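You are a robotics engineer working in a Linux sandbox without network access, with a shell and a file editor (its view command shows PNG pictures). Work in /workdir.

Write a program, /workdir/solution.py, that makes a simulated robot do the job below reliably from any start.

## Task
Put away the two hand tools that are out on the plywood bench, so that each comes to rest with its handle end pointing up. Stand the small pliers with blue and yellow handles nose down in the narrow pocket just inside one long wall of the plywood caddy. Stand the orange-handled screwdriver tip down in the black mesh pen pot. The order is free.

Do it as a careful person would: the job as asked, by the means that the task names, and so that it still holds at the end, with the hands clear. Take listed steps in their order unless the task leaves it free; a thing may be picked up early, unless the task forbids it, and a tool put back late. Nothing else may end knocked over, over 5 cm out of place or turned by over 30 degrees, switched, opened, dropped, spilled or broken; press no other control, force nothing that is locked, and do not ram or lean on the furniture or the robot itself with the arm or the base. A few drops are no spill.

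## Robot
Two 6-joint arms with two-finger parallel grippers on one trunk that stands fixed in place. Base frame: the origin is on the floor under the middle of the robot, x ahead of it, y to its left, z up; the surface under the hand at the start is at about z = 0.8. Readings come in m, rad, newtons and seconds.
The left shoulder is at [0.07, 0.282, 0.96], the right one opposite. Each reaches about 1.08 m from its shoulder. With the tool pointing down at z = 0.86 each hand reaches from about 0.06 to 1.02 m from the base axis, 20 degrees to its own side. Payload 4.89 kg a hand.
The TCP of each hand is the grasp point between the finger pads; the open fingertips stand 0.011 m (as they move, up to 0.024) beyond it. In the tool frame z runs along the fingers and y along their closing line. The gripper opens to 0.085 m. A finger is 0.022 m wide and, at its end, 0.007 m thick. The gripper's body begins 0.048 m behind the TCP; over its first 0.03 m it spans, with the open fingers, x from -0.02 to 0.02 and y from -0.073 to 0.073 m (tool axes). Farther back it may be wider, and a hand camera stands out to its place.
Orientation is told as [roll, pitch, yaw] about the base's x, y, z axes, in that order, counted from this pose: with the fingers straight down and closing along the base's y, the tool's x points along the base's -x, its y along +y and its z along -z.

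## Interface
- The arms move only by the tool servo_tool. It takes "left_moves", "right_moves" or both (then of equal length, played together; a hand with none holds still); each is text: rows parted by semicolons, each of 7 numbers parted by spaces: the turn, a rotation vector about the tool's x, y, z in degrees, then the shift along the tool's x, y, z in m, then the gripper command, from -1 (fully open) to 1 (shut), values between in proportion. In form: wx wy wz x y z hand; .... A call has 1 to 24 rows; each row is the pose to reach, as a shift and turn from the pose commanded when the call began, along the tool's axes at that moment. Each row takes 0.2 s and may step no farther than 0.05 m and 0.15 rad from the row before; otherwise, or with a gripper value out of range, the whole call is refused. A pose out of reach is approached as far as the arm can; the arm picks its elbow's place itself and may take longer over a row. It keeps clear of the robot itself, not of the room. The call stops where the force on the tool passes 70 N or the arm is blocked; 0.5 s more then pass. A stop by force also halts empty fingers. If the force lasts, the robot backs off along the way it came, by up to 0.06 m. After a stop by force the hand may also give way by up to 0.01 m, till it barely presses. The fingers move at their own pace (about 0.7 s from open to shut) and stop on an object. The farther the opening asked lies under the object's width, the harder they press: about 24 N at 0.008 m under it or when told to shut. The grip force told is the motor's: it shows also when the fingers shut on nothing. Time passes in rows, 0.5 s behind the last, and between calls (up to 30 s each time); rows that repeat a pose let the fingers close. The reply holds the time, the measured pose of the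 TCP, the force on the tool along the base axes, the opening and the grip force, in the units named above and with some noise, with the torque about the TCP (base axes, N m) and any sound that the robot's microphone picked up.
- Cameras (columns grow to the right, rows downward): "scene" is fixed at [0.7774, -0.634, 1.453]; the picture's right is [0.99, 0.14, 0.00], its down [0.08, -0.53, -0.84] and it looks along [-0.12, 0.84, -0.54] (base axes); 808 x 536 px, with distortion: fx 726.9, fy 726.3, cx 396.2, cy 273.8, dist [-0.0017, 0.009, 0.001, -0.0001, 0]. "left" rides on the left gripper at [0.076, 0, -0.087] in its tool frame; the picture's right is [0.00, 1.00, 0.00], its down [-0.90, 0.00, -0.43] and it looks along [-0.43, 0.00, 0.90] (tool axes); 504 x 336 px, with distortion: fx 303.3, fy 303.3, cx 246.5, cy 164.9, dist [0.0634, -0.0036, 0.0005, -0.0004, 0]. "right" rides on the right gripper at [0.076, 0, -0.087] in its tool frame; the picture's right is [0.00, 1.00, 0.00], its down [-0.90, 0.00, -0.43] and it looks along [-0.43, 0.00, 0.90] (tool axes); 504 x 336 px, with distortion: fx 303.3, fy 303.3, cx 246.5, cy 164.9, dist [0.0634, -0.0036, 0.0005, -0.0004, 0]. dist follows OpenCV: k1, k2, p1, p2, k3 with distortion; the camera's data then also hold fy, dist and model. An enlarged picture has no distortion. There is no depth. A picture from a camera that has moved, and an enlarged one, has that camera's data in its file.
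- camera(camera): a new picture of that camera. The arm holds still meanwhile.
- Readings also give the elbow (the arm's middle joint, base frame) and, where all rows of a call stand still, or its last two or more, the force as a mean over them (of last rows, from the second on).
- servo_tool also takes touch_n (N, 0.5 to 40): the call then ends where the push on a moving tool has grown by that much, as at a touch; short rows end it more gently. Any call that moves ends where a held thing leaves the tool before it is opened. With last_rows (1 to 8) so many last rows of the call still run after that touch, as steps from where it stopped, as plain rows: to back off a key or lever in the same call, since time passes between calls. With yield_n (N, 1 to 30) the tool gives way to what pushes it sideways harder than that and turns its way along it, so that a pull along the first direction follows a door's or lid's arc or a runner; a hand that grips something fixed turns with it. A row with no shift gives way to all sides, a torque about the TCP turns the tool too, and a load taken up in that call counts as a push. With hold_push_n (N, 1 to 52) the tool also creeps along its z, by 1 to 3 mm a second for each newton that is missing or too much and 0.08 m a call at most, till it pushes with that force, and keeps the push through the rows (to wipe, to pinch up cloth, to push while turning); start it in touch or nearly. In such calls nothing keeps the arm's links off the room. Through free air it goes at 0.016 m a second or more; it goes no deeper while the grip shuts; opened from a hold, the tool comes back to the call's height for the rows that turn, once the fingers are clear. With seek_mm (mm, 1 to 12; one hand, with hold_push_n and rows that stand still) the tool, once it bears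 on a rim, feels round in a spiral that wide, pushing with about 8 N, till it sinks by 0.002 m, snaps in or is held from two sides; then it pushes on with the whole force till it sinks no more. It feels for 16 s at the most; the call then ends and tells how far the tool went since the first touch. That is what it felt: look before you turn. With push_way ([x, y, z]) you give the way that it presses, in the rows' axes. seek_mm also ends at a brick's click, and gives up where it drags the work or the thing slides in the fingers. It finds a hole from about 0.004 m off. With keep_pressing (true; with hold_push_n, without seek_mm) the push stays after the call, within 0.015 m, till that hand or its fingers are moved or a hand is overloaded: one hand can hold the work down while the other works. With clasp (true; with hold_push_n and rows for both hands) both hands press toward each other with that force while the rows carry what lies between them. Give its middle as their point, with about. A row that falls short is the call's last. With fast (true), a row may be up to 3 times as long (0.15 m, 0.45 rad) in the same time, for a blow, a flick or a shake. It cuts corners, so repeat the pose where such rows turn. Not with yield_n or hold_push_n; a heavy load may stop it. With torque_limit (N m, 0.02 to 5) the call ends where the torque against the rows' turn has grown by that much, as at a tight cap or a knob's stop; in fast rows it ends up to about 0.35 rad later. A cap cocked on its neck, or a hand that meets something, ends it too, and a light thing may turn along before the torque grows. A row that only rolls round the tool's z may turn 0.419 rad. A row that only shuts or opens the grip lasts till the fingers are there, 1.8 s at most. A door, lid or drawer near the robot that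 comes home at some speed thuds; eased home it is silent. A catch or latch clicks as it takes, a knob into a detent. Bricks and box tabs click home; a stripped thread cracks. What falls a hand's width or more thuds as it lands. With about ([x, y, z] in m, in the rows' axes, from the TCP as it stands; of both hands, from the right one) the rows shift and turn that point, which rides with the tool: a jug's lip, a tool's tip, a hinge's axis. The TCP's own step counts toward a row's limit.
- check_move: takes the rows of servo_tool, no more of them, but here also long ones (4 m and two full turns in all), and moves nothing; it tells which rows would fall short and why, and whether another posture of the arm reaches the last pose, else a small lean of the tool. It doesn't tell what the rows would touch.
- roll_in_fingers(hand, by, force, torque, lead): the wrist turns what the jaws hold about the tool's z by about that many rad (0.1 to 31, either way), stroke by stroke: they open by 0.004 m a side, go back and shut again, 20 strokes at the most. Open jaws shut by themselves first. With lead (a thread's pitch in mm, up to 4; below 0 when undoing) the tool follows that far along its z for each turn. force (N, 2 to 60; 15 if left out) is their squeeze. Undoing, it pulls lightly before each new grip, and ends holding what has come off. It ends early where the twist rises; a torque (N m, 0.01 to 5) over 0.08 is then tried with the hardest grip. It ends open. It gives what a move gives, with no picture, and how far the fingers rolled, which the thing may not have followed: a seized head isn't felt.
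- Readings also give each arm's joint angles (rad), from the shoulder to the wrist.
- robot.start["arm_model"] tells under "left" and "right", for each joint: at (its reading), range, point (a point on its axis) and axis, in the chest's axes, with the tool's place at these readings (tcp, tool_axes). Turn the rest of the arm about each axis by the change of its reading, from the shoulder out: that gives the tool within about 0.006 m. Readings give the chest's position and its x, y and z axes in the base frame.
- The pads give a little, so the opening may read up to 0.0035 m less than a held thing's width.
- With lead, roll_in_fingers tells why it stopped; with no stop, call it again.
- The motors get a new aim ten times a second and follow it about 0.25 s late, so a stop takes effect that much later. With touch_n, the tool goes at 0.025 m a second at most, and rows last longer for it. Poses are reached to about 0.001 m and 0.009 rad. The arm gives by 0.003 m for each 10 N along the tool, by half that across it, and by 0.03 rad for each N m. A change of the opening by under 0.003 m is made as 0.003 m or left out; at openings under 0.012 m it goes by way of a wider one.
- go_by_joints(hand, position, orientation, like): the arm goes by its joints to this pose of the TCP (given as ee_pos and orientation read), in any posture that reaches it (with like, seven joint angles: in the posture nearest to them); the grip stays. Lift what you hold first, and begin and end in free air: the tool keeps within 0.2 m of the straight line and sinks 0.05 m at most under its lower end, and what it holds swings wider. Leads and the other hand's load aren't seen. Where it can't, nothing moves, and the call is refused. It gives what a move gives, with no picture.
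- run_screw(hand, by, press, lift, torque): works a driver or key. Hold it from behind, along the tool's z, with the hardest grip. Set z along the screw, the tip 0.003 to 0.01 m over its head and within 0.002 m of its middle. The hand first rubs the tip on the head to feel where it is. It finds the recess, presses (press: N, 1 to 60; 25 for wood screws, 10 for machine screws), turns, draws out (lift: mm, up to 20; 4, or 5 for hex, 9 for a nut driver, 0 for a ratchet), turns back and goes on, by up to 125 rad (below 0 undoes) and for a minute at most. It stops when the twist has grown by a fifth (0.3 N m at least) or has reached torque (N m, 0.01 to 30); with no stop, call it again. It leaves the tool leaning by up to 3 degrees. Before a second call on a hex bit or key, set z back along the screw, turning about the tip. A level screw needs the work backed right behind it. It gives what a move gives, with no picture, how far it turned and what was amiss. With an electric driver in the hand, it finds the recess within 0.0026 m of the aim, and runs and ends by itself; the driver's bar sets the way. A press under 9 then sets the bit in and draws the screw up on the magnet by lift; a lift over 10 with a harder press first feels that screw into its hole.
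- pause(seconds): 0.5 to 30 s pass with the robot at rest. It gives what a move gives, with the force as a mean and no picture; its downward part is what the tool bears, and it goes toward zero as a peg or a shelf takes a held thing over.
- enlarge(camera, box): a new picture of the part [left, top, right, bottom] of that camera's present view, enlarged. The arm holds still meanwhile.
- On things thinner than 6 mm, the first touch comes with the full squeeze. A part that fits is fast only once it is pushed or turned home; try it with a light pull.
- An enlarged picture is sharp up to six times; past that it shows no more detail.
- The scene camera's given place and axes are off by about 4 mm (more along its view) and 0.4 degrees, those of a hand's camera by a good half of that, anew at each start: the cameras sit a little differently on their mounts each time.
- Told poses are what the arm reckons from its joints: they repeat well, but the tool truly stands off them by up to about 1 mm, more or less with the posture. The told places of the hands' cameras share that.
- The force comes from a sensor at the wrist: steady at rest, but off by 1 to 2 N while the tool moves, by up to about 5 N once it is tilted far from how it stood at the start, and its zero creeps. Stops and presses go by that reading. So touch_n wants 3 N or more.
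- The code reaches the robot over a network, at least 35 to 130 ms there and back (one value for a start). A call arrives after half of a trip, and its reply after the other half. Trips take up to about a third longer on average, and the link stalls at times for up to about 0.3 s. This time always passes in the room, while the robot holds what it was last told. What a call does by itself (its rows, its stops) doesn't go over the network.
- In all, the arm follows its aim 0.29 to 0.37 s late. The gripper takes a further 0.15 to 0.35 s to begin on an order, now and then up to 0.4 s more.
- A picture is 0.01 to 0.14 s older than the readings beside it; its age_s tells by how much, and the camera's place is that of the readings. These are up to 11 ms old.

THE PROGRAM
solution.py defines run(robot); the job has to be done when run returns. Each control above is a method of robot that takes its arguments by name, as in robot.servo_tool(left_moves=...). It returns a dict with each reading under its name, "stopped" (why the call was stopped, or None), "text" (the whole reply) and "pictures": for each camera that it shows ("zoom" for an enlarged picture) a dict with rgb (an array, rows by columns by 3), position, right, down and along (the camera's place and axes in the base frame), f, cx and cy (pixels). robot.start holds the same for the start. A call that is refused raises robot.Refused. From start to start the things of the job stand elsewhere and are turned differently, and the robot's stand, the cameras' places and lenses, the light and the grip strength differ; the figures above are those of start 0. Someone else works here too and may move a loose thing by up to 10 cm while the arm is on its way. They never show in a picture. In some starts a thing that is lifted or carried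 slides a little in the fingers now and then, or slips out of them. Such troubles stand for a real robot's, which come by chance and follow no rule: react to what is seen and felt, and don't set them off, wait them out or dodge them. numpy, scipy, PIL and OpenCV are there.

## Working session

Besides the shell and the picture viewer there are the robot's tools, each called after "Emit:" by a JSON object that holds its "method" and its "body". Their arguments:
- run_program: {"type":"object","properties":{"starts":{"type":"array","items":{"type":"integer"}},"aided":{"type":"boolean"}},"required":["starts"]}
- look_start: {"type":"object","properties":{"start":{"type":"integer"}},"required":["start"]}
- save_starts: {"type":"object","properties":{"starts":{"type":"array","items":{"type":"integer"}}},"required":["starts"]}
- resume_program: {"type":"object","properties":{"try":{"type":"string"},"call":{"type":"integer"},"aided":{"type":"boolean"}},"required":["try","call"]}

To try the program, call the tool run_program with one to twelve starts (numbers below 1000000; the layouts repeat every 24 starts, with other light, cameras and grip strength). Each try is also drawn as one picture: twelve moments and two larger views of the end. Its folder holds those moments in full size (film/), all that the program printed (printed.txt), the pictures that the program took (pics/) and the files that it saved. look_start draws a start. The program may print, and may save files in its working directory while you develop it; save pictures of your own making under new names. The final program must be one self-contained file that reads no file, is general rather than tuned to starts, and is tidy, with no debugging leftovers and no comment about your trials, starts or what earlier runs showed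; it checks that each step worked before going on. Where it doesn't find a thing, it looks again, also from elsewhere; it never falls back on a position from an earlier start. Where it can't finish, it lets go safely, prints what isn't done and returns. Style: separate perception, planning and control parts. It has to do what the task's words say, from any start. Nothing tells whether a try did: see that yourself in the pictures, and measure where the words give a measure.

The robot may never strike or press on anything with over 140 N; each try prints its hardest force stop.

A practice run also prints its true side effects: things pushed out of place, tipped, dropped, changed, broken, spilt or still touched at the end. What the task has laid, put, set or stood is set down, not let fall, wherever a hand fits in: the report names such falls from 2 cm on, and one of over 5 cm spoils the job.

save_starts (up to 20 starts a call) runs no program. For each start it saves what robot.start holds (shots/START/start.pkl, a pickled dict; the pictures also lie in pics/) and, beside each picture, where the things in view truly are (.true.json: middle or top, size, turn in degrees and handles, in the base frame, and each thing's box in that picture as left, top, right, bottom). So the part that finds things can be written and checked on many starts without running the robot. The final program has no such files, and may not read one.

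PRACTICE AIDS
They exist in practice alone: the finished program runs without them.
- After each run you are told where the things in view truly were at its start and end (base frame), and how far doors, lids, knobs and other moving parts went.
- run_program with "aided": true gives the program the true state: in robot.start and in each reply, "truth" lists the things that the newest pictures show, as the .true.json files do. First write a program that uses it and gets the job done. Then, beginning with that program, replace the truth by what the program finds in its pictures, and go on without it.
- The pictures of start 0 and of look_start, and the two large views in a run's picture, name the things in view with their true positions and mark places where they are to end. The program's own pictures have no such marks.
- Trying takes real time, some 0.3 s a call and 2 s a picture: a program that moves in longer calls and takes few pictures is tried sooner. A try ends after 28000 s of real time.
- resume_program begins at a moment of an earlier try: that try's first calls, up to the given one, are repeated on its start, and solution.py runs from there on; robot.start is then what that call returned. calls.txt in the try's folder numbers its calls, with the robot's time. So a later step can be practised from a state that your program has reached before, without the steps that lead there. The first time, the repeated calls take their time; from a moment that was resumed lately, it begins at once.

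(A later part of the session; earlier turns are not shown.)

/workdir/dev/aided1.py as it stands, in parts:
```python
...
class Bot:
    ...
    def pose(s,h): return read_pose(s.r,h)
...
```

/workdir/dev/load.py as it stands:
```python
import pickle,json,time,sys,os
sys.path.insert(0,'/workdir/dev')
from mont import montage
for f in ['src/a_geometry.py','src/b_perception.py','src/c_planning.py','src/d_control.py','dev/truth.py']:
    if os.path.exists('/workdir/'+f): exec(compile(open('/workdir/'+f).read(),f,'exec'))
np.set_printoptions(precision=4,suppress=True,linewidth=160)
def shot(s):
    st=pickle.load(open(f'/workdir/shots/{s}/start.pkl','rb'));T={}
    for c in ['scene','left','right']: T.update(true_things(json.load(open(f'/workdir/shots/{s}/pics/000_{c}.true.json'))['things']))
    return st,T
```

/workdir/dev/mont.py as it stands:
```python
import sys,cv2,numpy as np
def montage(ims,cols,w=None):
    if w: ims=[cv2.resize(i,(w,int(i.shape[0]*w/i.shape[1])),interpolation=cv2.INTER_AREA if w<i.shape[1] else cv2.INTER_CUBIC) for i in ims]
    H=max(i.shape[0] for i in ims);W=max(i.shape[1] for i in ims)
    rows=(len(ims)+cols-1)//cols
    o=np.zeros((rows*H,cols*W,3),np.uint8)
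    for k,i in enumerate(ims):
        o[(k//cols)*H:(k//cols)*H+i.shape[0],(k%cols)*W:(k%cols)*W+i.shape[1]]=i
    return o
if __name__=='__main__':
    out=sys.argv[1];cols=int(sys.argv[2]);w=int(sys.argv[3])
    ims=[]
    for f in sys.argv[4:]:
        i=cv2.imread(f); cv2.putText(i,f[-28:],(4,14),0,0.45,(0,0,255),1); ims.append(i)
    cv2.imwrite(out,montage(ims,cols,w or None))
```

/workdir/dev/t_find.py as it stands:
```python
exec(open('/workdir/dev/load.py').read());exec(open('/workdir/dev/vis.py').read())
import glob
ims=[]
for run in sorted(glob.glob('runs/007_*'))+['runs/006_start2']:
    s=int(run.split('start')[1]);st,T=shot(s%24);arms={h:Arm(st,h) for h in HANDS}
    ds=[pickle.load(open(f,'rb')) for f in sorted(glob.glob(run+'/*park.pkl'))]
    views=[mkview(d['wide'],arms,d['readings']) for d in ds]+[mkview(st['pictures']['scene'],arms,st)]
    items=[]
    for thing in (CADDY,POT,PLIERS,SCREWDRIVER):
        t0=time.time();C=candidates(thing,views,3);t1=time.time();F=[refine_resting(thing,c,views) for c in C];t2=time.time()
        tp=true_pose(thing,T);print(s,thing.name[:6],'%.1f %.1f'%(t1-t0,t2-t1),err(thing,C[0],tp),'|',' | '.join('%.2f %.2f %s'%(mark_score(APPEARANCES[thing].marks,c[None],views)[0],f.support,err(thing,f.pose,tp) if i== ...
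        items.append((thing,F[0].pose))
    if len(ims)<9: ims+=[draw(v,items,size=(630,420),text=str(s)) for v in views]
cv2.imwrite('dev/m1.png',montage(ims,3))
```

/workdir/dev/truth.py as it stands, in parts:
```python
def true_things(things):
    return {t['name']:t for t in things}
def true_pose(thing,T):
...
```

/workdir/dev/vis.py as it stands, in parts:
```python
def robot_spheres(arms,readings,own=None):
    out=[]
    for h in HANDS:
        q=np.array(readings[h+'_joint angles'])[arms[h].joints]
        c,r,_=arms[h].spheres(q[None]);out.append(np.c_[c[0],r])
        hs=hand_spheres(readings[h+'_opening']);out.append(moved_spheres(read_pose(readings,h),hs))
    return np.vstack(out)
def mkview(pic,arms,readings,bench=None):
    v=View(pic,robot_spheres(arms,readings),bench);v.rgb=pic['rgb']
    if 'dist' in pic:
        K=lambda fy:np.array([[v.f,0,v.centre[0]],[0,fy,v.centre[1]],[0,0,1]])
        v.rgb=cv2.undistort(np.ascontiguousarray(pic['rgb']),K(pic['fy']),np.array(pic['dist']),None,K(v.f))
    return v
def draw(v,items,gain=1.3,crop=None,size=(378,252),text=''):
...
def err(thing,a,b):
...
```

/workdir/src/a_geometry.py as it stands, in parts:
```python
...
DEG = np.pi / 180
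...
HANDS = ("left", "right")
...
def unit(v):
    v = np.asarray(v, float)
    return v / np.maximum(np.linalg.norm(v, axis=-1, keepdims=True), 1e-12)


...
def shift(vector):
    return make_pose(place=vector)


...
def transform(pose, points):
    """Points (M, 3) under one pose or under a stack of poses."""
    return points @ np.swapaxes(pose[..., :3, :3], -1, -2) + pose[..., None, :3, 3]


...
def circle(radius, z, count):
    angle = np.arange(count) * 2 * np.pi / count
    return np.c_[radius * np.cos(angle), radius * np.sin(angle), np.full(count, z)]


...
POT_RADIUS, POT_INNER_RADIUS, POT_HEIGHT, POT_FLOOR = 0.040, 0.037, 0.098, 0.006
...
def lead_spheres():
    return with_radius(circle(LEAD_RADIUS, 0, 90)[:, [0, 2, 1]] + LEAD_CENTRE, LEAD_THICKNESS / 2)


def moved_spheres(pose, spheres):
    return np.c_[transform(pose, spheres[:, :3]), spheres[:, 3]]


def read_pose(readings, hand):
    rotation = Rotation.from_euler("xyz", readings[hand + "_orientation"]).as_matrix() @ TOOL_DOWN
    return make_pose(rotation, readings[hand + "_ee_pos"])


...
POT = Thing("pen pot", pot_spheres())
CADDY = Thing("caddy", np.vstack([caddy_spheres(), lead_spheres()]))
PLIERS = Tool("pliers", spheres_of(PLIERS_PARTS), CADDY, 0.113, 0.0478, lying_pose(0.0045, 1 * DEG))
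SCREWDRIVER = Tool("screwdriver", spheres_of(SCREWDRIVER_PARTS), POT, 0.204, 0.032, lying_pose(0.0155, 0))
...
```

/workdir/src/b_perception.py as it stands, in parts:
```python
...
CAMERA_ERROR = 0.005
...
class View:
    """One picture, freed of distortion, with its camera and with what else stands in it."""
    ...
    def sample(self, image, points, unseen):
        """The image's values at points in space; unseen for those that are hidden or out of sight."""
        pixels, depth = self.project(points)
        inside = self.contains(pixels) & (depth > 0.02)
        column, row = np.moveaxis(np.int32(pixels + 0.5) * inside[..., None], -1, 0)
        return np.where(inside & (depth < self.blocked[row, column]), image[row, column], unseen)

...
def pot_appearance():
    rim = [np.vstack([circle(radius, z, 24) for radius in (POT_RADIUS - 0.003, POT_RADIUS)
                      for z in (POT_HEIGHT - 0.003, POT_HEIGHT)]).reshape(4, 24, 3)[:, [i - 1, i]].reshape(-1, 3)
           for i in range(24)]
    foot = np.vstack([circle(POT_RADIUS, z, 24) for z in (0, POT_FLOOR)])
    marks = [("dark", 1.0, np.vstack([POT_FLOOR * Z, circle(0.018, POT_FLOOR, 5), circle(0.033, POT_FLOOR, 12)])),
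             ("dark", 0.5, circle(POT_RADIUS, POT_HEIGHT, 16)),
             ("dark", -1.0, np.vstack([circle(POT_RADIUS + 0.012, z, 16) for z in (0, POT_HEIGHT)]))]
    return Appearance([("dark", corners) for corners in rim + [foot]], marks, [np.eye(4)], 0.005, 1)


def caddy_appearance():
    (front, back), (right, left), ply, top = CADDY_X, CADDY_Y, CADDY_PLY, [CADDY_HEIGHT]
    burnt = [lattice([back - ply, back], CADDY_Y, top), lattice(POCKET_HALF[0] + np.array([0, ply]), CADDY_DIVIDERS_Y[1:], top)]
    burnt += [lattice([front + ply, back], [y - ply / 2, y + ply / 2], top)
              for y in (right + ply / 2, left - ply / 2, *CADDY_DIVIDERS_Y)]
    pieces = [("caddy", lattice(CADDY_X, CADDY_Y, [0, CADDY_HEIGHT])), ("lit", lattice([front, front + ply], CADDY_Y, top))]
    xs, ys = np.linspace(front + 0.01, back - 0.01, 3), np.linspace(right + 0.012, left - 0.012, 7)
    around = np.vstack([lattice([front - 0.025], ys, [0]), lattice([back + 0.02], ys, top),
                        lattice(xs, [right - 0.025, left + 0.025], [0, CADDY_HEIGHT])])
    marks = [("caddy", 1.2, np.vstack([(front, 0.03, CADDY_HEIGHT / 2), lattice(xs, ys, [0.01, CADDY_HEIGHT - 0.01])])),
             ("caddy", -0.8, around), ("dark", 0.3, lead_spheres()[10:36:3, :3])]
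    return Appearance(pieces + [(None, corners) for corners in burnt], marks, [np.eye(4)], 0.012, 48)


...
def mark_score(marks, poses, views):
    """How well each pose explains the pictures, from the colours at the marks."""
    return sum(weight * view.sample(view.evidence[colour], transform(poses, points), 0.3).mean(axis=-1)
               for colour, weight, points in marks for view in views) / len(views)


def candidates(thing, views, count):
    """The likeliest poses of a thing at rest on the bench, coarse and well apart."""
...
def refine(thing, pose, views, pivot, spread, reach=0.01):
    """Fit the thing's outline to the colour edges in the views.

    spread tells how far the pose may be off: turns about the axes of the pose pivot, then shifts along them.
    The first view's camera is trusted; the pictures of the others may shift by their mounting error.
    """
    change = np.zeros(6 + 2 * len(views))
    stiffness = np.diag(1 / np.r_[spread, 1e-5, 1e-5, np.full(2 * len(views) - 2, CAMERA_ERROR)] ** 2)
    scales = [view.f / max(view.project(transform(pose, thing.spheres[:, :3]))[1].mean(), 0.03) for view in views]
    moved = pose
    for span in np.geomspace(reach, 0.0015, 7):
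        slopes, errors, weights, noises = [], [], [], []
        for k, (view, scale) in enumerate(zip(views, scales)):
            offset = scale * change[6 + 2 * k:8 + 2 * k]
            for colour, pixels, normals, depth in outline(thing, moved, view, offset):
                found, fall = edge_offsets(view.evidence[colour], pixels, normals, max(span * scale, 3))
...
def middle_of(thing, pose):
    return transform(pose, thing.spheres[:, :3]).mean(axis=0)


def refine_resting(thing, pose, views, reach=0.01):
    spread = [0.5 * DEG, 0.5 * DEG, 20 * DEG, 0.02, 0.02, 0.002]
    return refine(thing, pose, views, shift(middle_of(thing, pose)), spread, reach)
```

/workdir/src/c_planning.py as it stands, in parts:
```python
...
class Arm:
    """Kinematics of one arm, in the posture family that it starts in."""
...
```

View /workdir/dev/m1.png

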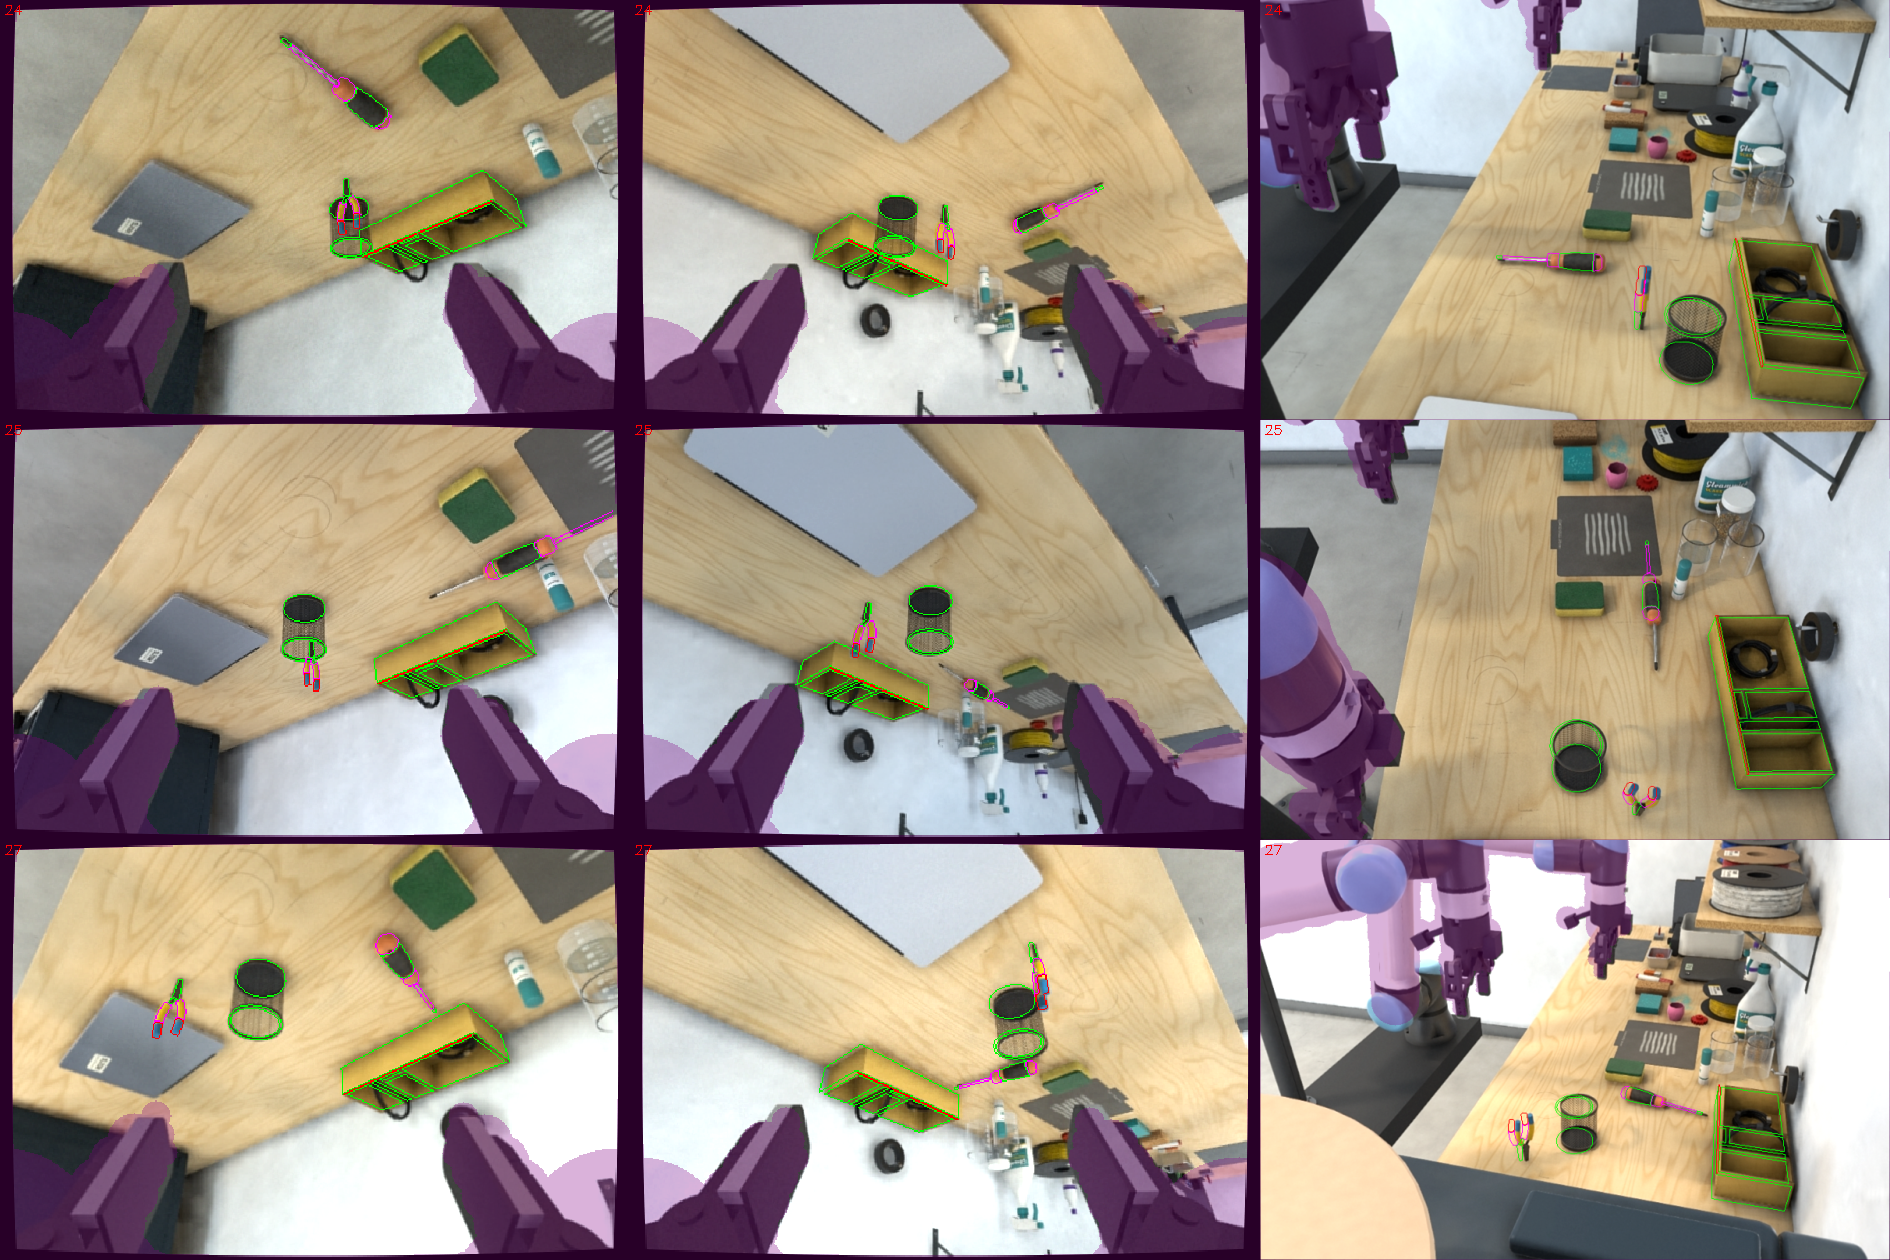

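```bash
cd /workdir && python - <<'E'
import re
p='src/b_perception.py';s=open(p).read()
s=s.replace('''    The first view's camera is trusted; the pictures of the others may shift by their mounting error.
''','''    A single view gives the pose as its camera sees it; of several, each may shift by its mounting error.
''')
s=s.replace("np.r_[spread, 1e-5, 1e-5, np.full(2 * len(views) - 2, CAMERA_ERROR)]","np.r_[spread, np.full(2 * len(views), CAMERA_ERROR if len(views) > 1 else 1e-6)]")
s=s.replace("spread = [0.5 * DEG, 0.5 * DEG, 20 * DEG, 0.02, 0.02, 0.002]","spread = [1e-4, 1e-4, 20 * DEG, 0.02, 0.02, 1e-5]")
s=s.replace('''    return sum(weight * view.sample(view.evidence[colour], transform(poses, points), 0.3).mean(axis=-1)
               for colour, weight, points in marks for view in views) / len(views)
''','''    score = 1.0
    for colour, weight, points in marks:
        placed = transform(poses, points)
        shown = np.mean([view.sample(view.evidence[colour], placed, 0.2).mean(axis=-1) for view in views], axis=0)
        score = score * (0.03 + (shown if weight > 0 else 1 - shown)) ** abs(weight)
    return score
''')
s=s.replace('''    marks = [("dark", 1.0, np.vstack([POT''','''    marks = [("dark", 0.7, np.vstack([POT''').replace('("dark", 0.5, circle(POT_RADIUS, POT_HEIGHT, 16))','("dark", 0.15, circle(POT_RADIUS, POT_HEIGHT, 16))').replace('("dark", -1.0, np.vstack([circle','("dark", -0.7, np.vstack([circle')
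s=s.replace('("caddy", 1.2, np','("caddy", 1.0, np').replace('("caddy", -0.8, around), ("dark", 0.3,','("caddy", -0.7, around), ("dark", 0.15,')
open(p,'w').write(s)
E
python dev/t_find.py
```

```text
24 caddy 0.4 0.4 [ 0.6 -3.5  0.   0.   0.   0. ] | 0.73 0.60 [10.9 -0.3  0.   0.   0.  -0.5] | 0.60 0.60 11 | 0.56 0.59 12
24 pen po 0.3 0.3 [ 4. -8.  0.  0.  0.  0.] | 0.65 0.55 [ 1.5 -6.  -0.   0.  -0.  -0. ] | 0.52 0.17 289 | 0.42 0.11 35
24 pliers 0.3 0.5 [ 3.7 -1.7  0.   0.   0.  -5. ] | 0.61 0.80 [ 2.3 -0.1 -0.   0.   0.   1.3] | 0.39 0.80 3 | 0.29 0.19 103
24 screwd 0.1 0.4 [10.7 -6.6  0.  -0.  -0.   3. ] | 0.67 0.80 [ 7.1  1.6 -0.   0.  -0.   1.1] | 0.47 0.22 476 | 0.47 0.19 485
25 caddy 0.4 0.4 [-1.4 -4.   0.   0.   0.   0. ] | 0.81 0.64 [12.1  2.2  0.  -0.   0.  -0. ] | 0.63 0.64 13 | 0.61 0.64 12
25 pen po 0.3 0.3 [  3. -10.   0.   0.   0.   0.] | 0.78 0.81 [ 0.6 -7.8 -0.   0.  -0.  -0. ] | 0.47 0.12 385 | 0.44 0.55 5
25 pliers 0.3 0.5 [ 0.7 -5.3  0.   0.   0.   1. ] | 0.73 0.79 [ 1.5 -3.  -0.   0.  -0.  -0.6] | 0.31 0.36 22 | 0.30 0.33 27
25 screwd 0.1 0.4 [  1.  105.3   0.    0.   -0.   -3. ] | 0.64 0.54 [ 5.9 99.3 -0.  -0.   0.  -0.4] | 0.58 0.89 5 | 0.57 0.21 363
27 caddy 0.3 0.3 [14.6 -4.   0.   0.   0.   0. ] | 0.67 0.58 [11.8 -1.2  0.   0.   0.  -0. ] | 0.56 0.58 14 | 0.55 0.31 39
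27 pen po 0.2 0.2 [-2. -9.  0.  0.  0.  0.] | 0.74 0.72 [ 0.2 -6.  -0.   0.  -0.  -0. ] | 0.47 0.15 220 | 0.45 0.55 7
27 pliers 0.3 0.5 [-3.2 -1.6  0.   0.   0.   3. ] | 0.43 0.79 [ 1.1 -3.5 -0.   0.  -0.  -0.5] | 0.43 0.80 4 | 0.28 0.16 108
27 screwd 0.1 0.5 [-1.3 -5.7  0.  -0.   0.  -5. ] | 0.55 0.68 [ 2.1 -9.6 -0.   0.   0.  -1.6] | 0.45 0.19 402 | 0.43 0.15 446
28 caddy 0.4 0.4 [ -9.4 -14.    0.    0.    0.    0. ] | 0.65 0.44 [ 7.  -4.1  0.   0.   0.   0.6] | 0.55 0.48 7 | 0.53 0.17 8
28 pen po 0.2 0.2 [-3.  7.  0.  0.  0.  0.] | 0.72 0.73 [-1.3  5.  -0.  -0.  -0.   0. ] | 0.48 0.38 23 | 0.41 0.49 7
28 pliers 0.3 0.4 [-2.4 -2.3  0.   0.   0.   7. ] | 0.59 0.86 [-0.2 -0.7 -0.  -0.  -0.   3.1] | 0.41 0.85 0 | 0.32 0.33 71
28 screwd 0.1 0.4 [-6.4 -6.7  0.   0.   0.   4. ] | 0.61 0.80 [-4.4 -1.1 -0.  -0.   0.   1.7] | 0.46 0.14 103 | 0.44 0.25 101
29 caddy 0.3 0.4 [-13.4  12.    0.    0.    0.    0. ] | 0.68 0.50 [-1.7  5.7  0.   0.   0.  -0.3] | 0.64 0.42 10 | 0.59 0.56 7
29 pen po 0.3 0.2 [-9.  1.  0.  0.  0.  0.] | 0.78 0.65 [-6.  -2.9 -0.   0.  -0.  -0. ] | 0.44 0.37 17 | 0.42 0.41 19
29 pliers 0.2 0.4 [-8.  -3.1  0.   0.   0.   7. ] | 0.47 0.70 [-6.9  2.7 -0.  -0.  -0.  -2.3] | 0.26 0.13 929 | 0.26 0.18 877
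29 screwd 0.1 0.4 [ 16.  598.4   0.   -0.    0.   24.2] | 0.56 0.30 [ 15.3 593.5  -0.   -0.   -0.   27.7] | 0.52 0.80 4 | 0.51 0.20 627
31 caddy 0.3 0.4 [ -7.6 -10.2  -0.    0.    0.    7.5] | 0.74 0.59 [ 3.5 -9.2  0.   0.   0.   0.3] | 0.73 0.59 9 | 0.60 0.60 9
31 pen po 0.3 0.2 [-10.  -4.   0.   0.   0.   0.] | 0.72 0.78 [-7.  -4.6 -0.  -0.  -0.   0. ] | 0.46 0.12 263 | 0.41 0.43 7
31 pliers 0.2 0.4 [-12.1 -13.    0.    0.    0.   -2. ] | 0.45 0.75 [-7.6 -7.9 -0.   0.  -0.   2.9] | 0.27 0.45 15 | 0.24 0.23 470
31 screwd 0.1 0.3 [-4.7 -5.4  0.   0.   0.   2. ] | 0.55 0.70 [-4.2 -3.7 -0.  -0.   0.   0.9] | 0.42 0.38 701 | 0.40 0.15 610
33 caddy 0.3 0.3 [-9.4 -2.   0.   0.   0.   0. ] | 0.65 0.48 [ 9.6 -0.4  0.  -0.   0.   0.2] | 0.54 0.42 5 | 0.52 0.31 6
33 pen po 0.3 0.2 [-3.  7.  0.  0.  0.  0.] | 0.81 0.75 [-1.9  1.9 -0.   0.  -0.   0. ] | 0.48 0.10 34 | 0.42 0.06 377
33 pliers 0.2 0.4 [-0.3  9.3  0.   0.   0.  -0. ] | 0.60 0.75 [-1.1  1.1 -0.  -0.  -0.  -4.8] | 0.46 0.73 1 | 0.25 0.44 438
33 screwd 0.1 0.4 [-7.3  5.3  0.   0.  -0.   3. ] | 0.67 0.80 [-5.9  0.5 -0.   0.   0.  -0.9] | 0.43 0.45 104 | 0.39 0.46 104
35 caddy 0.3 0.3 [-3.4 -3.3 -0.   0.   0.  -7.5] | 0.76 0.59 [ 10.3 -10.8   0.   -0.    0.    0.3] | 0.73 0.58 15 | 0.64 0.16 6
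35 pen po 0.2 0.2 [-1.  3.  0.  0.  0.  0.] | 0.82 0.80 [-0.7 -0.4 -0.  -0.  -0.   0. ] | 0.48 0.33 22 | 0.42 0.34 15
35 pliers 0.3 0.4 [ 1.4 -1.2  0.   0.   0.  -0. ] | 0.65 0.87 [ 0.9 -2.6 -0.   0.  -0.   3. ] | 0.47 0.87 3 | 0.31 0.25 99
35 screwd 0.1 0.3 [ 4.8 -5.8  0.   0.  -0.  -3. ] | 0.59 0.78 [ 1.9 -1.6 -0.  -0.  -0.  -1.3] | 0.41 0.44 545 | 0.39 0.28 518
39 caddy 0.3 0.3 [-1.4 -3.3 -0.   0.   0.  -7.5] | 0.72 0.57 [  9.6 -11.2   0.   -0.    0.   -0.2] | 0.66 0.57 14 | 0.58 0.39 13
39 pen po 0.3 0.3 [-4.  0.  0.  0.  0.  0.] | 0.79 0.57 [-1.2 -3.3 -0.  -0.  -0.  -0. ] | 0.46 0.55 9 | 0.42 0.14 30
39 pliers 0.3 0.5 [  2.4   0.7   0.    0.    0.  -15. ] | 0.57 0.74 [ 4.  -3.8 -0.  -0.   0.  -2.5] | 0.30 0.34 22 | 0.29 0.37 17
39 screwd 0.1 0.5 [-7.8 -7.9  0.   0.   0.   0. ] | 0.67 0.83 [-1.4 -8.3 -0.  -0.   0.   1.5] | 0.49 0.43 109 | 0.43 0.26 481
43 caddy 0.4 0.4 [ 0.6 -4.   0.   0.   0.   0. ] | 0.71 0.58 [ 9.3  0.6 -0.   0.   0.   0.2] | 0.54 0.48 20 | 0.52 0.34 30
43 pen po 0.3 0.2 [-4. -5.  0.  0.  0.  0.] | 0.79 0.58 [-2.5 -6.4 -0.   0.  -0.  -0. ] | 0.44 0.48 5 | 0.43 0.58 7
43 pliers 0.3 0.4 [-1.9 -3.   0.   0.   0.  -5. ] | 0.64 0.79 [ 0.4 -3.1 -0.  -0.   0.   2.1] | 0.28 0.80 3 | 0.27 0.21 20
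43 screwd 0.1 0.4 [-2.2  1.9  0.   0.   0.  -2. ] | 0.61 0.72 [ 1.8 -6.3 -0.   0.  -0.  -1.5] | 0.48 0.19 533 | 0.44 0.27 559
45 caddy 0.3 0.4 [-1.4 -4.   0.   0.   0.   0. ] | 0.75 0.56 [12.4  0.3 -0.  -0.  -0.   0.2] | 0.66 0.57 12 | 0.64 0.56 15
45 pen po 0.3 0.3 [ 1. -3.  0.  0.  0.  0.] | 0.82 0.74 [ 1.3 -2.4 -0.  -0.  -0.   0. ] | 0.41 0.73 4 | 0.40 0.22 27
45 pliers 0.3 0.5 [ 3.  -4.1  0.   0.   0.  -2. ] | 0.69 0.75 [ 2.9 -2.9 -0.  -0.  -0.   0.1] | 0.35 0.27 27 | 0.30 0.24 93
45 screwd 0.1 0.4 [-0.4 -1.   0.  -0.   0.  -9.9] | 0.55 0.70 [ 1.2 -3.8 -0.   0.   0.  -1.4] | 0.43 0.40 96 | 0.42 0.25 464
46 caddy 0.3 0.4 [ 0.6 -4.   0.   0.   0.   0. ] | 0.74 0.58 [ 8.6 -0.7  0.  -0.   0.  -0.3] | 0.57 0.58 9 | 0.56 0.57 10
46 pen po 0.3 0.3 [-3. -2.  0.  0.  0.  0.] | 0.74 0.53 [-1.1 -4.4 -0.   0.  -0.  -0. ] | 0.46 0.17 38 | 0.43 0.31 8
46 pliers 0.3 0.5 [-0.3 -3.7  0.   0.   0.   8. ] | 0.59 0.79 [-1.4 -1.5 -0.   0.  -0.  -1.2] | 0.28 0.36 16 | 0.28 0.32 23
46 screwd 0.1 0.4 [-7.   4.7  0.   0.   0.   0. ] | 0.60 0.68 [-0.1  0.2 -0.   0.   0.  -0.8] | 0.49 0.21 526 | 0.47 0.19 530
2 caddy 0.4 0.4 [ 2.6 10.   0.   0.   0.   0. ] | 0.72 0.63 [ 9.   6.6 -0.   0.   0.   0.2] | 0.56 0.62 10 | 0.54 0.36 24
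2 pen po 0.3 0.3 [-1.  4.  0.  0.  0.  0.] | 0.75 0.81 [ 2.6 -0.7 -0.   0.  -0.  -0. ] | 0.45 0.27 25 | 0.42 0.32 16
2 pliers 0.3 0.5 [ 6.3  5.3  0.   0.   0.  -1. ] | 0.52 0.81 [ 1.3  2.9 -0.   0.  -0.   4.6] | 0.40 0.81 3 | 0.26 0.20 88
2 screwd 0.1 0.5 [-0.9  4.9  0.  -0.  -0.  -3. ] | 0.55 0.81 [-1.1  2.6 -0.  -0.   0.   0.9] | 0.50 0.35 605 | 0.48 0.30 622
```

```bash
cd /workdir && cat > dev/t_close.py <<'E'
exec(open('/workdir/dev/load.py').read());exec(open('/workdir/dev/vis.py').read())
import glob
ims=[]
def true_held(T):
    t=T['small pliers'];h=T['pliers handle'];ax=unit(np.array(h['axis']));c=np.array(t['centre']);p=np.array(h['pivot']);hc=np.array(h['centre'])
    return p,ax
for run in sorted(glob.glob('runs/007_*'))+['runs/006_start2']:
    s=int(run.split('start')[1]);st,T=shot(s%24);arms={h:Arm(st,h) for h in HANDS};C=true_pose(CADDY,T)
    ds=[pickle.load(open(f,'rb')) for f in sorted(glob.glob(run+'/*.pkl'))]
    ben={d['cam']:mkview(d['wide'],arms,d['readings']).bench_colour for d in ds[:2]};tool=PLIERS;hand=None
    for d in ds[2:]:
        if d['name']=='done': tool=SCREWDRIVER;continue
        if d['name']=='hover': hand=d['cam']
        if d['cam']!=hand: continue
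        v=mkview(d['wide'],arms,d['readings'],ben[d['cam']]);TT=true_things(d['truth']);tcp=read_pose(d['readings'],hand)
        if d['name'] in('hover','pre','on'):
            try: tp=true_pose(tool,TT)
            except KeyError: continue
            g=shift([0.005,-0.005,0])@tp@shift([0,0,0])
            f=refine_resting(tool,g,[v]);c=candidates(tool,[v],1)
            print(s,tool.name[:6],d['name'],'%.2f %.2f'%(f.support,f.extent),err(tool,f.pose,tp),err(tool,c[0],tp) if c else None)
            if tool is SCREWDRIVER and s<30: ims.append(draw(v,[(tool,f.pose)],text=f'{s} '+d['name']))
        if d['name'] in('lift','entry','half') and tool is PLIERS:
            f=refine(tool,tcp@d['info'],[v],tcp,[8*DEG,15*DEG,8*DEG,0.006,0.004,0.006],0.006)
            items=[(tool,f.pose)];msg=''
            if 'pliers handle' in TT:
                p,ax=true_held(TT);ax=ax*np.sign(ax@f.pose[:3,0]);e=transform(f.pose,np.array([[0,0,0.036]]))[0]-p
                msg='piv %s ax %s'%((e*1000).round(1),(np.cross(ax,f.pose[:3,0])/DEG).round(1))
            if d['name']!='lift':
                v2=View(d['wide'],np.vstack([robot_spheres(arms,d['readings']),moved_spheres(f.pose,tool.spheres),moved_spheres(C,lead_spheres())]),ben[d['cam']])
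                fc=refine(CADDY,shift([0.006,-0.006,0])@C,[v2],shift(middle_of(CADDY,C)),[0.2*DEG,0.2*DEG,3*DEG,0.01,0.01,0.002],0.012);items.append((CADDY,fc.pose))
                msg+=' caddy %.2f %s'%(fc.support,err(CADDY,fc.pose,C))
            print(s,'held',d['name'],'%.2f %.2f'%(f.support,f.extent),'vs nominal',err(tool,f.pose,tcp@d['info']),msg)
            if s in(29,31,35,39): ims.append(draw(v,items,text=f'{s} '+d['name']))
cv2.imwrite('dev/m1.png',montage(ims[:25],5))
E
python dev/t_close.py
```

```text
24 pliers hover 0.84 0.24 [ 1.7 -3.4 -0.  -0.  -0.  -0.1] [ -0.3  -3.6   0.    0.    0.  -15. ]
24 pliers pre 0.88 0.26 [ 1.5 -3.9 -0.  -0.   0.  -0.3] [ -0.3  -3.6   0.    0.    0.  -15. ]
24 pliers on 0.75 0.24 [ 1.2 -3.8 -0.  -0.  -0.  -1.4] [ 1.  -8.5  0.   0.   0.   5. ]
24 held lift 0.81 0.20 vs nominal [ 2.4 -4.2 -1.6 -0.  -0.7 -0.3] piv [ 2.4 -3.7 -1.8] ax [-0.1 -0.8 -0.2]
24 held entry 0.84 0.20 vs nominal [ 2.2 -3.8 -1.6  0.1  0.5 -0.9] piv [ 1.4 -3.4 -1.5] ax [ 0.   0.6 -0.5] caddy 0.75 [ 1.8 -2.9 -0.9  0.2  0.1 -0.3]
24 held half 0.85 0.21 vs nominal [ 1.9 -4.  -1.5 -0.1  0.7 -1.1] piv [ 1.2 -3.5 -1.4] ax [ 0.   0.8 -0.3] caddy 0.75 [ 1.9 -3.3 -1.7  0.4  0.1 -0.3]
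24 screwd hover 0.90 0.43 [ 2.4  2.9 -0.  -0.   0.  -1.3] [ 5.7  3.4  0.  -0.  -0.   3. ]
24 screwd pre 0.87 0.39 [ 3.1  2.9 -0.  -0.   0.  -1.2] [ 5.7  3.4  0.  -0.  -0.   3. ]
24 screwd on 0.84 0.35 [ 2.7  3.3 -0.  -0.   0.  -1.6] [ 5.7  3.4  0.  -0.  -0.   3. ]
27 pliers hover 0.82 0.24 [ 0.1 -2.  -0.  -0.  -0.   0.9] [-3.2 -1.6  0.   0.   0.   3. ]
27 pliers pre 0.88 0.27 [-0.2 -1.  -0.  -0.   0.   0.5] [-2.7 -0.4  0.   0.   0.   3. ]
27 pliers on 0.78 0.24 [ 0.1 -1.7 -0.  -0.  -0.   2.9] [-2.7 -0.4  0.   0.   0.   3. ]
27 held lift 0.74 0.22 vs nominal [ 0.7 -1.4 -0.5 -0.9 -0.8  0.6] piv [ 1.  -1.1 -1. ] ax [-0.7 -1.1  0.2]
27 held entry 0.86 0.22 vs nominal [-0.3 -0.8 -0.4 -0.7  0.4  0.8] piv [-1.2 -0.8 -0.1] ax [ 0.  -0.   0.4] caddy 0.76 [-0.3 -1.4 -2.4 -0.1  0.2 -0. ]
27 held half 0.83 0.23 vs nominal [-0.3 -0.8 -0.8 -0.6  0.7  0.4] piv [-1.1 -1.1 -0.7] ax [-0.   0.8 -0. ] caddy 0.81 [-0.7 -0.8 -0.9  0.1  0.1 -0.1]
27 screwd hover 0.60 0.53 [-0.5 -0.7 -0.  -0.  -0.   0.6] [-0.7 -2.6  0.   0.  -0.   5. ]
27 screwd pre 0.53 0.50 [-1.  -0.7 -0.   0.   0.   0.3] [-90.7  18.5   0.    0.    0.    5. ]
27 screwd on 0.53 0.43 [-4.1 -0.1  0.   0.   0.   0.2] [-95.7  18.5   0.    0.    0.    5. ]
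28 pliers hover 0.85 0.27 [ 0.3 -3.6 -0.   0.   0.   1.6] [ 1.6 -2.3  0.   0.   0.   7. ]
28 pliers pre 0.87 0.26 [ 0.9 -3.6 -0.  -0.   0.  -0.3] [ 1.6 -2.3  0.   0.   0.   7. ]
28 pliers on 0.70 0.24 [ 1.1 -2.4 -0.  -0.  -0.   0. ] [ 0.4 -3.7  0.   0.   0.   7. ]
28 held lift 0.69 0.24 vs nominal [ 0.5 -3.   3.  -1.7  0.1  0.1] piv [ 0.7 -4.   2.6] ax [-1.4  0.7 -0. ]
28 held entry 0.83 0.23 vs nominal [ 4.1  2.3  2.2  0.8 -0.1  1.3] piv [4.9 2.5 2.7] ax [ 0.  -0.1  1.4] caddy 0.74 [ 4.6  1.6  0.6  0.2 -0.  -0.1]
28 held half 0.80 0.24 vs nominal [3.3 2.3 2.8 0.6 0.4 0.2] piv [3.4 1.7 2.1] ax [ 0.  -0.1  0.4] caddy 0.75 [ 4.4  1.7  0.7  0.1 -0.1 -0. ]
29 pliers hover 0.71 0.26 [ 3.1  3.2 -0.  -0.   0.  -0.2] [-1.7  2.4  0.   0.   0.  -3. ]
29 pliers pre 0.90 0.29 [ 2.6  2.6 -0.  -0.   0.  -0.8] [ 1.8 -0.4  0.   0.   0.  -3. ]
29 pliers on 0.75 0.27 [ 3.1  3.  -0.   0.   0.  -1. ] [ 1.8 -0.4  0.   0.   0.  -3. ]
29 held lift 0.81 0.25 vs nominal [ 3.7  2.5 -0.5  1.1 -0.4 -0.1] piv [ 3.6  3.3 -0.6] ax [ 0.6 -0.9  0.1]
29 held entry 0.77 0.24 vs nominal [ 3.   0.8 -0.5  0.5 -1.3 -3.7] piv [ 3.4  1.7 -0.4] ax [-0.  -0.5  0.7] caddy 0.72 [ 3.1  1.4 -0.9  0.   0.1 -0.1]
29 held half 0.75 0.24 vs nominal [ 2.9  0.7 -0.2  0.3 -1.3 -4.2] piv [3.7 1.5 0. ] ax [-0.  -0.2  0.3] caddy 0.75 [ 3.2  1.4 -1.   0.3 -0.  -0.1]
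29 screwd hover 0.79 0.51 [ 4.5 -6.1 -0.  -0.  -0.  -0.9] [ 4.  -4.5  0.   0.  -0.  -0. ]
29 screwd pre 0.74 0.51 [ 5.7 -7.4 -0.  -0.  -0.  -0.9] [-1.  -4.5  0.   0.  -0.  -0. ]
29 screwd on 0.45 0.42 [ 3.7 -6.1 -0.  -0.  -0.  -1.2] [ 1.  -2.1  0.   0.  -0.  -9.9]
31 pliers hover 0.87 0.24 [ 0.3  0.8 -0.  -0.  -0.   0. ] [-0.1  3.   0.   0.   0.  -2. ]
31 pliers pre 0.89 0.27 [ 0.1  0.1 -0.  -0.  -0.  -0.3] [-0.1  3.   0.   0.   0.  -2. ]
31 pliers on 0.84 0.24 [-0.5  0.6  0.  -0.  -0.  -0.5] [ 0.1  3.   0.   0.   0.  -2. ]
31 held lift 0.78 0.24 vs nominal [-0.2  0.6  3.  -0.3 -0.9 -0.1] piv [0.1 0.6 3.6] ax [-0.8 -0.7 -0.3]
31 held entry 0.88 0.23 vs nominal [-2.8  0.9  1.9  0.5 -1.3 -2.5] piv [-1.4  1.3  3.2] ax [-0.  -0.3  0.7] caddy 0.82 [-1.8  0.9  1.8  0.1 -0.1  0.2]
31 held half 0.89 0.23 vs nominal [-3.8  0.7  1.5  0.6 -2.6 -7.2] piv [-1.4  1.2  3.1] ax [-0.  -0.1  0.6] caddy 0.86 [-1.5  0.9  1.8 -0.  -0.2  0.1]
31 screwd hover 0.73 0.54 [-2.  -0.8 -0.  -0.   0.  -0.5] [ 0.3  3.   0.  -0.  -0.  -3. ]
31 screwd pre 0.56 0.38 [ 0.3  7.5 -0.   0.   0.   4.7] [  3.7  -1.6   0.   -0.    0.  -11.9]
31 screwd hover 0.73 0.54 [-2.  -1.3 -0.   0.   0.  -0.1] [-2.7  1.4  0.  -0.   0.  -2. ]
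31 screwd pre 0.72 0.52 [-1.  -1.4  0.   0.   0.  -0.3] [ 2.3  1.4  0.  -0.   0.  -2. ]
31 screwd on 0.58 0.39 [ 0.7 -1.1  0.   0.   0.   1. ] [-93.3  14.5   0.    0.    0.    2. ]
33 pliers hover 0.85 0.24 [ 0.6 -0.8 -0.  -0.  -0.   0.4] [-1.7 -1.3  0.   0.   0.  -0. ]
33 pliers pre 0.88 0.27 [ 0.5 -1.3 -0.  -0.   0.  -0.5] [ -0.3  -0.6   0.    0.    0.  -10. ]
33 pliers on 0.72 0.24 [ 1.2 -1.5 -0.   0.   0.   2.8] [-1.7 -1.3  0.   0.   0.  -0. ]
33 held lift 0.76 0.21 vs nominal [ 1.5 -1.3 -3.4 -0.3 -0.7 -0.6] piv [ 1.8 -1.2 -3.6] ax [-0.1 -0.8  0.2]
33 held entry 0.77 0.22 vs nominal [ 2.3 -1.2 -4.3 -0.1 -0.3 -0.3] piv [ 2.6 -1.2 -3.1] ax [-0.  -0.5  0.6] caddy 0.75 [ 1.7 -1.6 -5.5  0.1  0.2  0.1]
33 held half 0.80 0.22 vs nominal [ 1.8 -1.2 -3.1 -0.  -0.1 -0.6] piv [ 2.2 -1.2 -3.4] ax [-0.  -0.1  0. ] caddy 0.79 [ 1.6 -1.8 -5.  -0.   0.2  0.1]
33 screwd hover 0.66 0.48 [ 2.2  2.2  0.   0.   0.  -0.1] [  6.2 -10.1   0.   -0.    0.   -2. ]
33 screwd pre 0.68 0.48 [2.5 2.2 0.  0.  0.  0.3] [ 2.7 -9.7  0.   0.  -0.   3. ]
33 screwd on 0.64 0.43 [4.6 5.  0.  0.  0.  2.1] [  6.2 -15.1   0.   -0.    0.   -2. ]
35 pliers hover 0.85 0.24 [ 1.9  0.  -0.  -0.  -0.   0.8] [ 1.4  2.8  0.   0.   0.  -0. ]
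35 pliers pre 0.89 0.27 [ 1.4 -0.4  0.   0.  -0.  -0.2] [ 1.4  2.8  0.   0.   0.  -0. ]
35 pliers on 0.82 0.24 [ 1.2  0.2  0.  -0.  -0.   0. ] [-2.6 -1.2  0.   0.   0.  -0. ]
35 held lift 0.75 0.24 vs nominal [ 1.2  0.1  4.6 -1.1 -0.1  0.3] piv [ 1.4 -0.2  4.7] ax [-0.9 -0.5  0.1]
35 held entry 0.91 0.23 vs nominal [-3.3  0.5  3.2 -0.2 -0.3 10.8] piv [-1.4  0.7  3.7] ax [-0.2  0.8 -0.3] caddy 0.77 [-0.7  0.7  2.4  0.2 -0.2 -0.2]
35 held half 0.94 0.22 vs nominal [-3.6  0.9  2.7 -0.3 -0.1 12.6] piv [-2.3  0.6  3.4] ax [-0.2  1.  -0.3] caddy 0.83 [-0.6  1.   2.3  0.1 -0.2 -0.2]
39 pliers hover 0.65 0.23 [-0.9 -3.5 -0.  -0.  -0.  -5.6] [ 0.9 -4.   0.   0.   0.   5. ]
39 pliers pre 0.70 0.26 [-0.8 -2.8 -0.  -0.  -0.   0.4] [-0.4 -5.7  0.   0.   0.  -5. ]
39 pliers on 0.66 0.23 [-1.1 -2.5 -0.   0.   0.   2.7] [-2.9 -4.   0.   0.   0.   5. ]
39 held lift 0.15 0.21 vs nominal [ 4.8 -2.5 -1.9 -2.7 -7.9  0.7] piv [26.3  6.7 32.3] ax [-5.4 -5.1 -8.2]
39 held entry 0.00 0.05 vs nominal [0. 0. 0. 0. 0. 0.] piv [ 19.3 -31.6  63.7] ax [47.2 32.4 -0. ] caddy 0.00 [ 6. -6.  0.  0.  0.  0.]
43 pliers hover 0.81 0.25 [ 2.4 -2.2 -0.  -0.  -0.  -0.9] [ 0.  -0.9  0.   0.   0.   5. ]
43 pliers pre 0.90 0.28 [ 1.4 -1.8 -0.   0.   0.   0.2] [-1.9 -3.   0.   0.   0.  -5. ]
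43 pliers on 0.78 0.25 [ 1.9 -2.3 -0.  -0.  -0.  -0.1] [-0.  -1.1  0.   0.   0.   5. ]
43 held lift 0.73 0.23 vs nominal [ 2.  -1.6  0.5 -0.3 -1.2 -0.4] piv [ 2.3 -1.8  0. ] ax [-0.8 -0.8 -0.4]
43 held entry 0.79 0.23 vs nominal [ 2.  -0.9 -0.8  0.8 -0.   0.6] piv [ 2.3 -0.7  0.4] ax [ 0.  -0.1  0.3] caddy 0.71 [ 1.9 -1.3 -0.4  0.1  0.1  0.1]
43 held half 0.80 0.23 vs nominal [ 1.4 -1.2 -0.9  0.9  0.9  0.3] piv [ 1.9 -1.5 -0.6] ax [-0.   0.9 -0.2] caddy 0.77 [ 1.9 -1.8 -1.1  0.   0.   0. ]
43 screwd hover 0.87 0.42 [ 2.   4.  -0.  -0.   0.  -1.4] [ 2.8  6.9  0.   0.   0.  -2. ]
43 screwd pre 0.93 0.52 [ 2.9  2.  -0.  -0.   0.  -0.2] [ 6.8  4.9  0.   0.   0.  -2. ]
43 screwd hover 0.85 0.42 [ 1.9  4.1 -0.  -0.   0.  -1.1] [ 0.4  5.7  0.  -0.  -0.   3. ]
43 screwd pre 0.87 0.38 [ 1.7  4.2 -0.  -0.   0.  -1.1] [ 0.4  5.7  0.  -0.  -0.   3. ]
43 screwd on 0.76 0.33 [ 2.1  3.5 -0.  -0.   0.  -0.8] [ 3.8  5.9  0.   0.   0.  -2. ]
45 pliers hover 0.85 0.25 [ 2.5  1.8 -0.  -0.  -0.   0.2] [  0.9   2.    0.    0.    0.  -12. ]
45 pliers pre 0.91 0.28 [ 2.5  1.9 -0.  -0.   0.  -0.4] [0.8 5.4 0.  0.  0.  8. ]
45 pliers on 0.79 0.26 [ 2.2  2.1 -0.  -0.  -0.  -0.7] [  1.1   2.    0.    0.    0.  -12. ]
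45 held lift 0.74 0.24 vs nominal [ 2.   1.9  3.3 -0.3 -1.4  0.1] piv [3.  2.4 3.1] ax [-0.8 -1.1 -0. ]
45 held entry 0.78 0.23 vs nominal [ 1.3  2.7  2.1 -0.2 -2.6  3.6] piv [1.7 2.7 3.4] ax [-0.  -0.4  0.6] caddy 0.76 [ 1.2  2.5  1.6 -0.  -0.1 -0. ]
45 held half 0.77 0.23 vs nominal [ 0.8  2.6  3.2 -0.2 -2.2  2.9] piv [0.7 3.4 4.2] ax [-0.   0.3 -0.1] caddy 0.79 [ 1.   2.7  1.8 -0.  -0.1 -0. ]
45 screwd hover 0.57 0.51 [ 0.2  0.5  0.   0.   0.  -0.1] [ 2. -4.  0.  0.  0.  0.]
45 screwd pre 0.50 0.49 [0.8 0.1 0.  0.  0.  0.1] [-57.1  67.3   0.    0.    0.    5. ]
45 screwd on 0.43 0.43 [3.2 0.7 0.  0.  0.  2.7] [-49.6  69.1   0.    0.    0.   14.8]
46 pliers hover 0.77 0.25 [ 1.1 -0.1 -0.  -0.  -0.   0. ] [-0.5  3.   0.   0.   0.  -2. ]
46 pliers pre 0.90 0.28 [ 0.7 -0.7 -0.  -0.   0.  -0.2] [-0.3  0.3  0.   0.   0.   8. ]
46 pliers on 0.69 0.25 [ 1.   0.1 -0.  -0.   0.  -0.4] [ 2.3 -2.3  0.   0.   0.   8. ]
46 held lift 0.73 0.22 vs nominal [ 1.  -1.3 -1.3 -1.2 -0.4 -0.2] piv [ 0.8 -2.2 -0.9] ax [-1.1 -0.   0.2]
46 held entry 0.83 0.23 vs nominal [ 1.3 -0.5 -1.4 -0.4 -0.1 -0.5] piv [ 1.5 -0.6 -0.4] ax [-0.  -0.2 -0.4] caddy 0.76 [ 1.4 -0.7 -2.5 -0.1  0.2 -0.3]
46 held half 0.83 0.23 vs nominal [ 1.4 -0.5 -1.1 -0.3  0.  -0.5] piv [ 1.8 -0.6 -0.6] ax [-0.  -0.  -0.5] caddy 0.77 [ 1.6 -0.4 -2.1  0.2  0.1 -0.4]
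46 screwd hover 0.78 0.44 [ 0.3  3.8 -0.  -0.   0.  -0.9] [ 1.4  4.7  0.   0.   0.  -5. ]
46 screwd pre 0.78 0.40 [ 0.7  4.2 -0.  -0.   0.  -0.9] [ 1.4  4.7  0.   0.   0.  -5. ]
46 screwd on 0.72 0.37 [ 1.2  4.7 -0.  -0.   0.  -0.5] [ 1.4  4.7  0.   0.   0.  -5. ]
2 pliers hover 0.89 0.24 [ 1.1  2.3 -0.   0.  -0.  -0.4] [-0.3  4.6  0.   0.   0.   9. ]
2 pliers pre 0.91 0.26 [ 1.   2.1 -0.  -0.   0.  -0.4] [-1.7  1.3  0.   0.   0.  -1. ]
2 pliers on 0.87 0.24 [ 0.8  2.3 -0.   0.  -0.  -0.9] [-0.3  2.7  0.   0.   0.  -1. ]
2 held lift 0.84 0.23 vs nominal [ 0.3  1.9  1.3 -0.3 -0.4 -0.9] piv [1.1 2.8 2. ] ax [ 0.1 -0.8 -0.7]
2 held entry 0.84 0.23 vs nominal [ 0.5  2.4  1.5 -0.2  0.3  0. ] piv [1.1 2.7 2.7] ax [ 0.  -0.2  0.4] caddy 0.81 [ 0.5  2.6  0.9  0.  -0.  -0.3]
2 held half 0.84 0.23 vs nominal [ 0.2  2.8  1.4 -0.4  0.7 -0.5] piv [0.5 3.2 2. ] ax [ 0.   0.2 -0.2] caddy 0.78 [ 0.8  2.5  0.6  0.1 -0.  -0.3]
2 screwd hover 0.91 0.42 [-1.1 -1.3 -0.   0.  -0.  -0.7] [-2.2 -4.4  0.   0.   0.   2. ]
2 screwd pre 0.91 0.40 [-1.1 -1.6 -0.   0.  -0.  -0.8] [-2.2 -4.4  0.   0.   0.   2. ]
2 screwd on 0.87 0.34 [-1.5 -1.4 -0.  -0.   0.  -0.8] [-5.9 -5.1  0.  -0.  -0.  -3. ]
```

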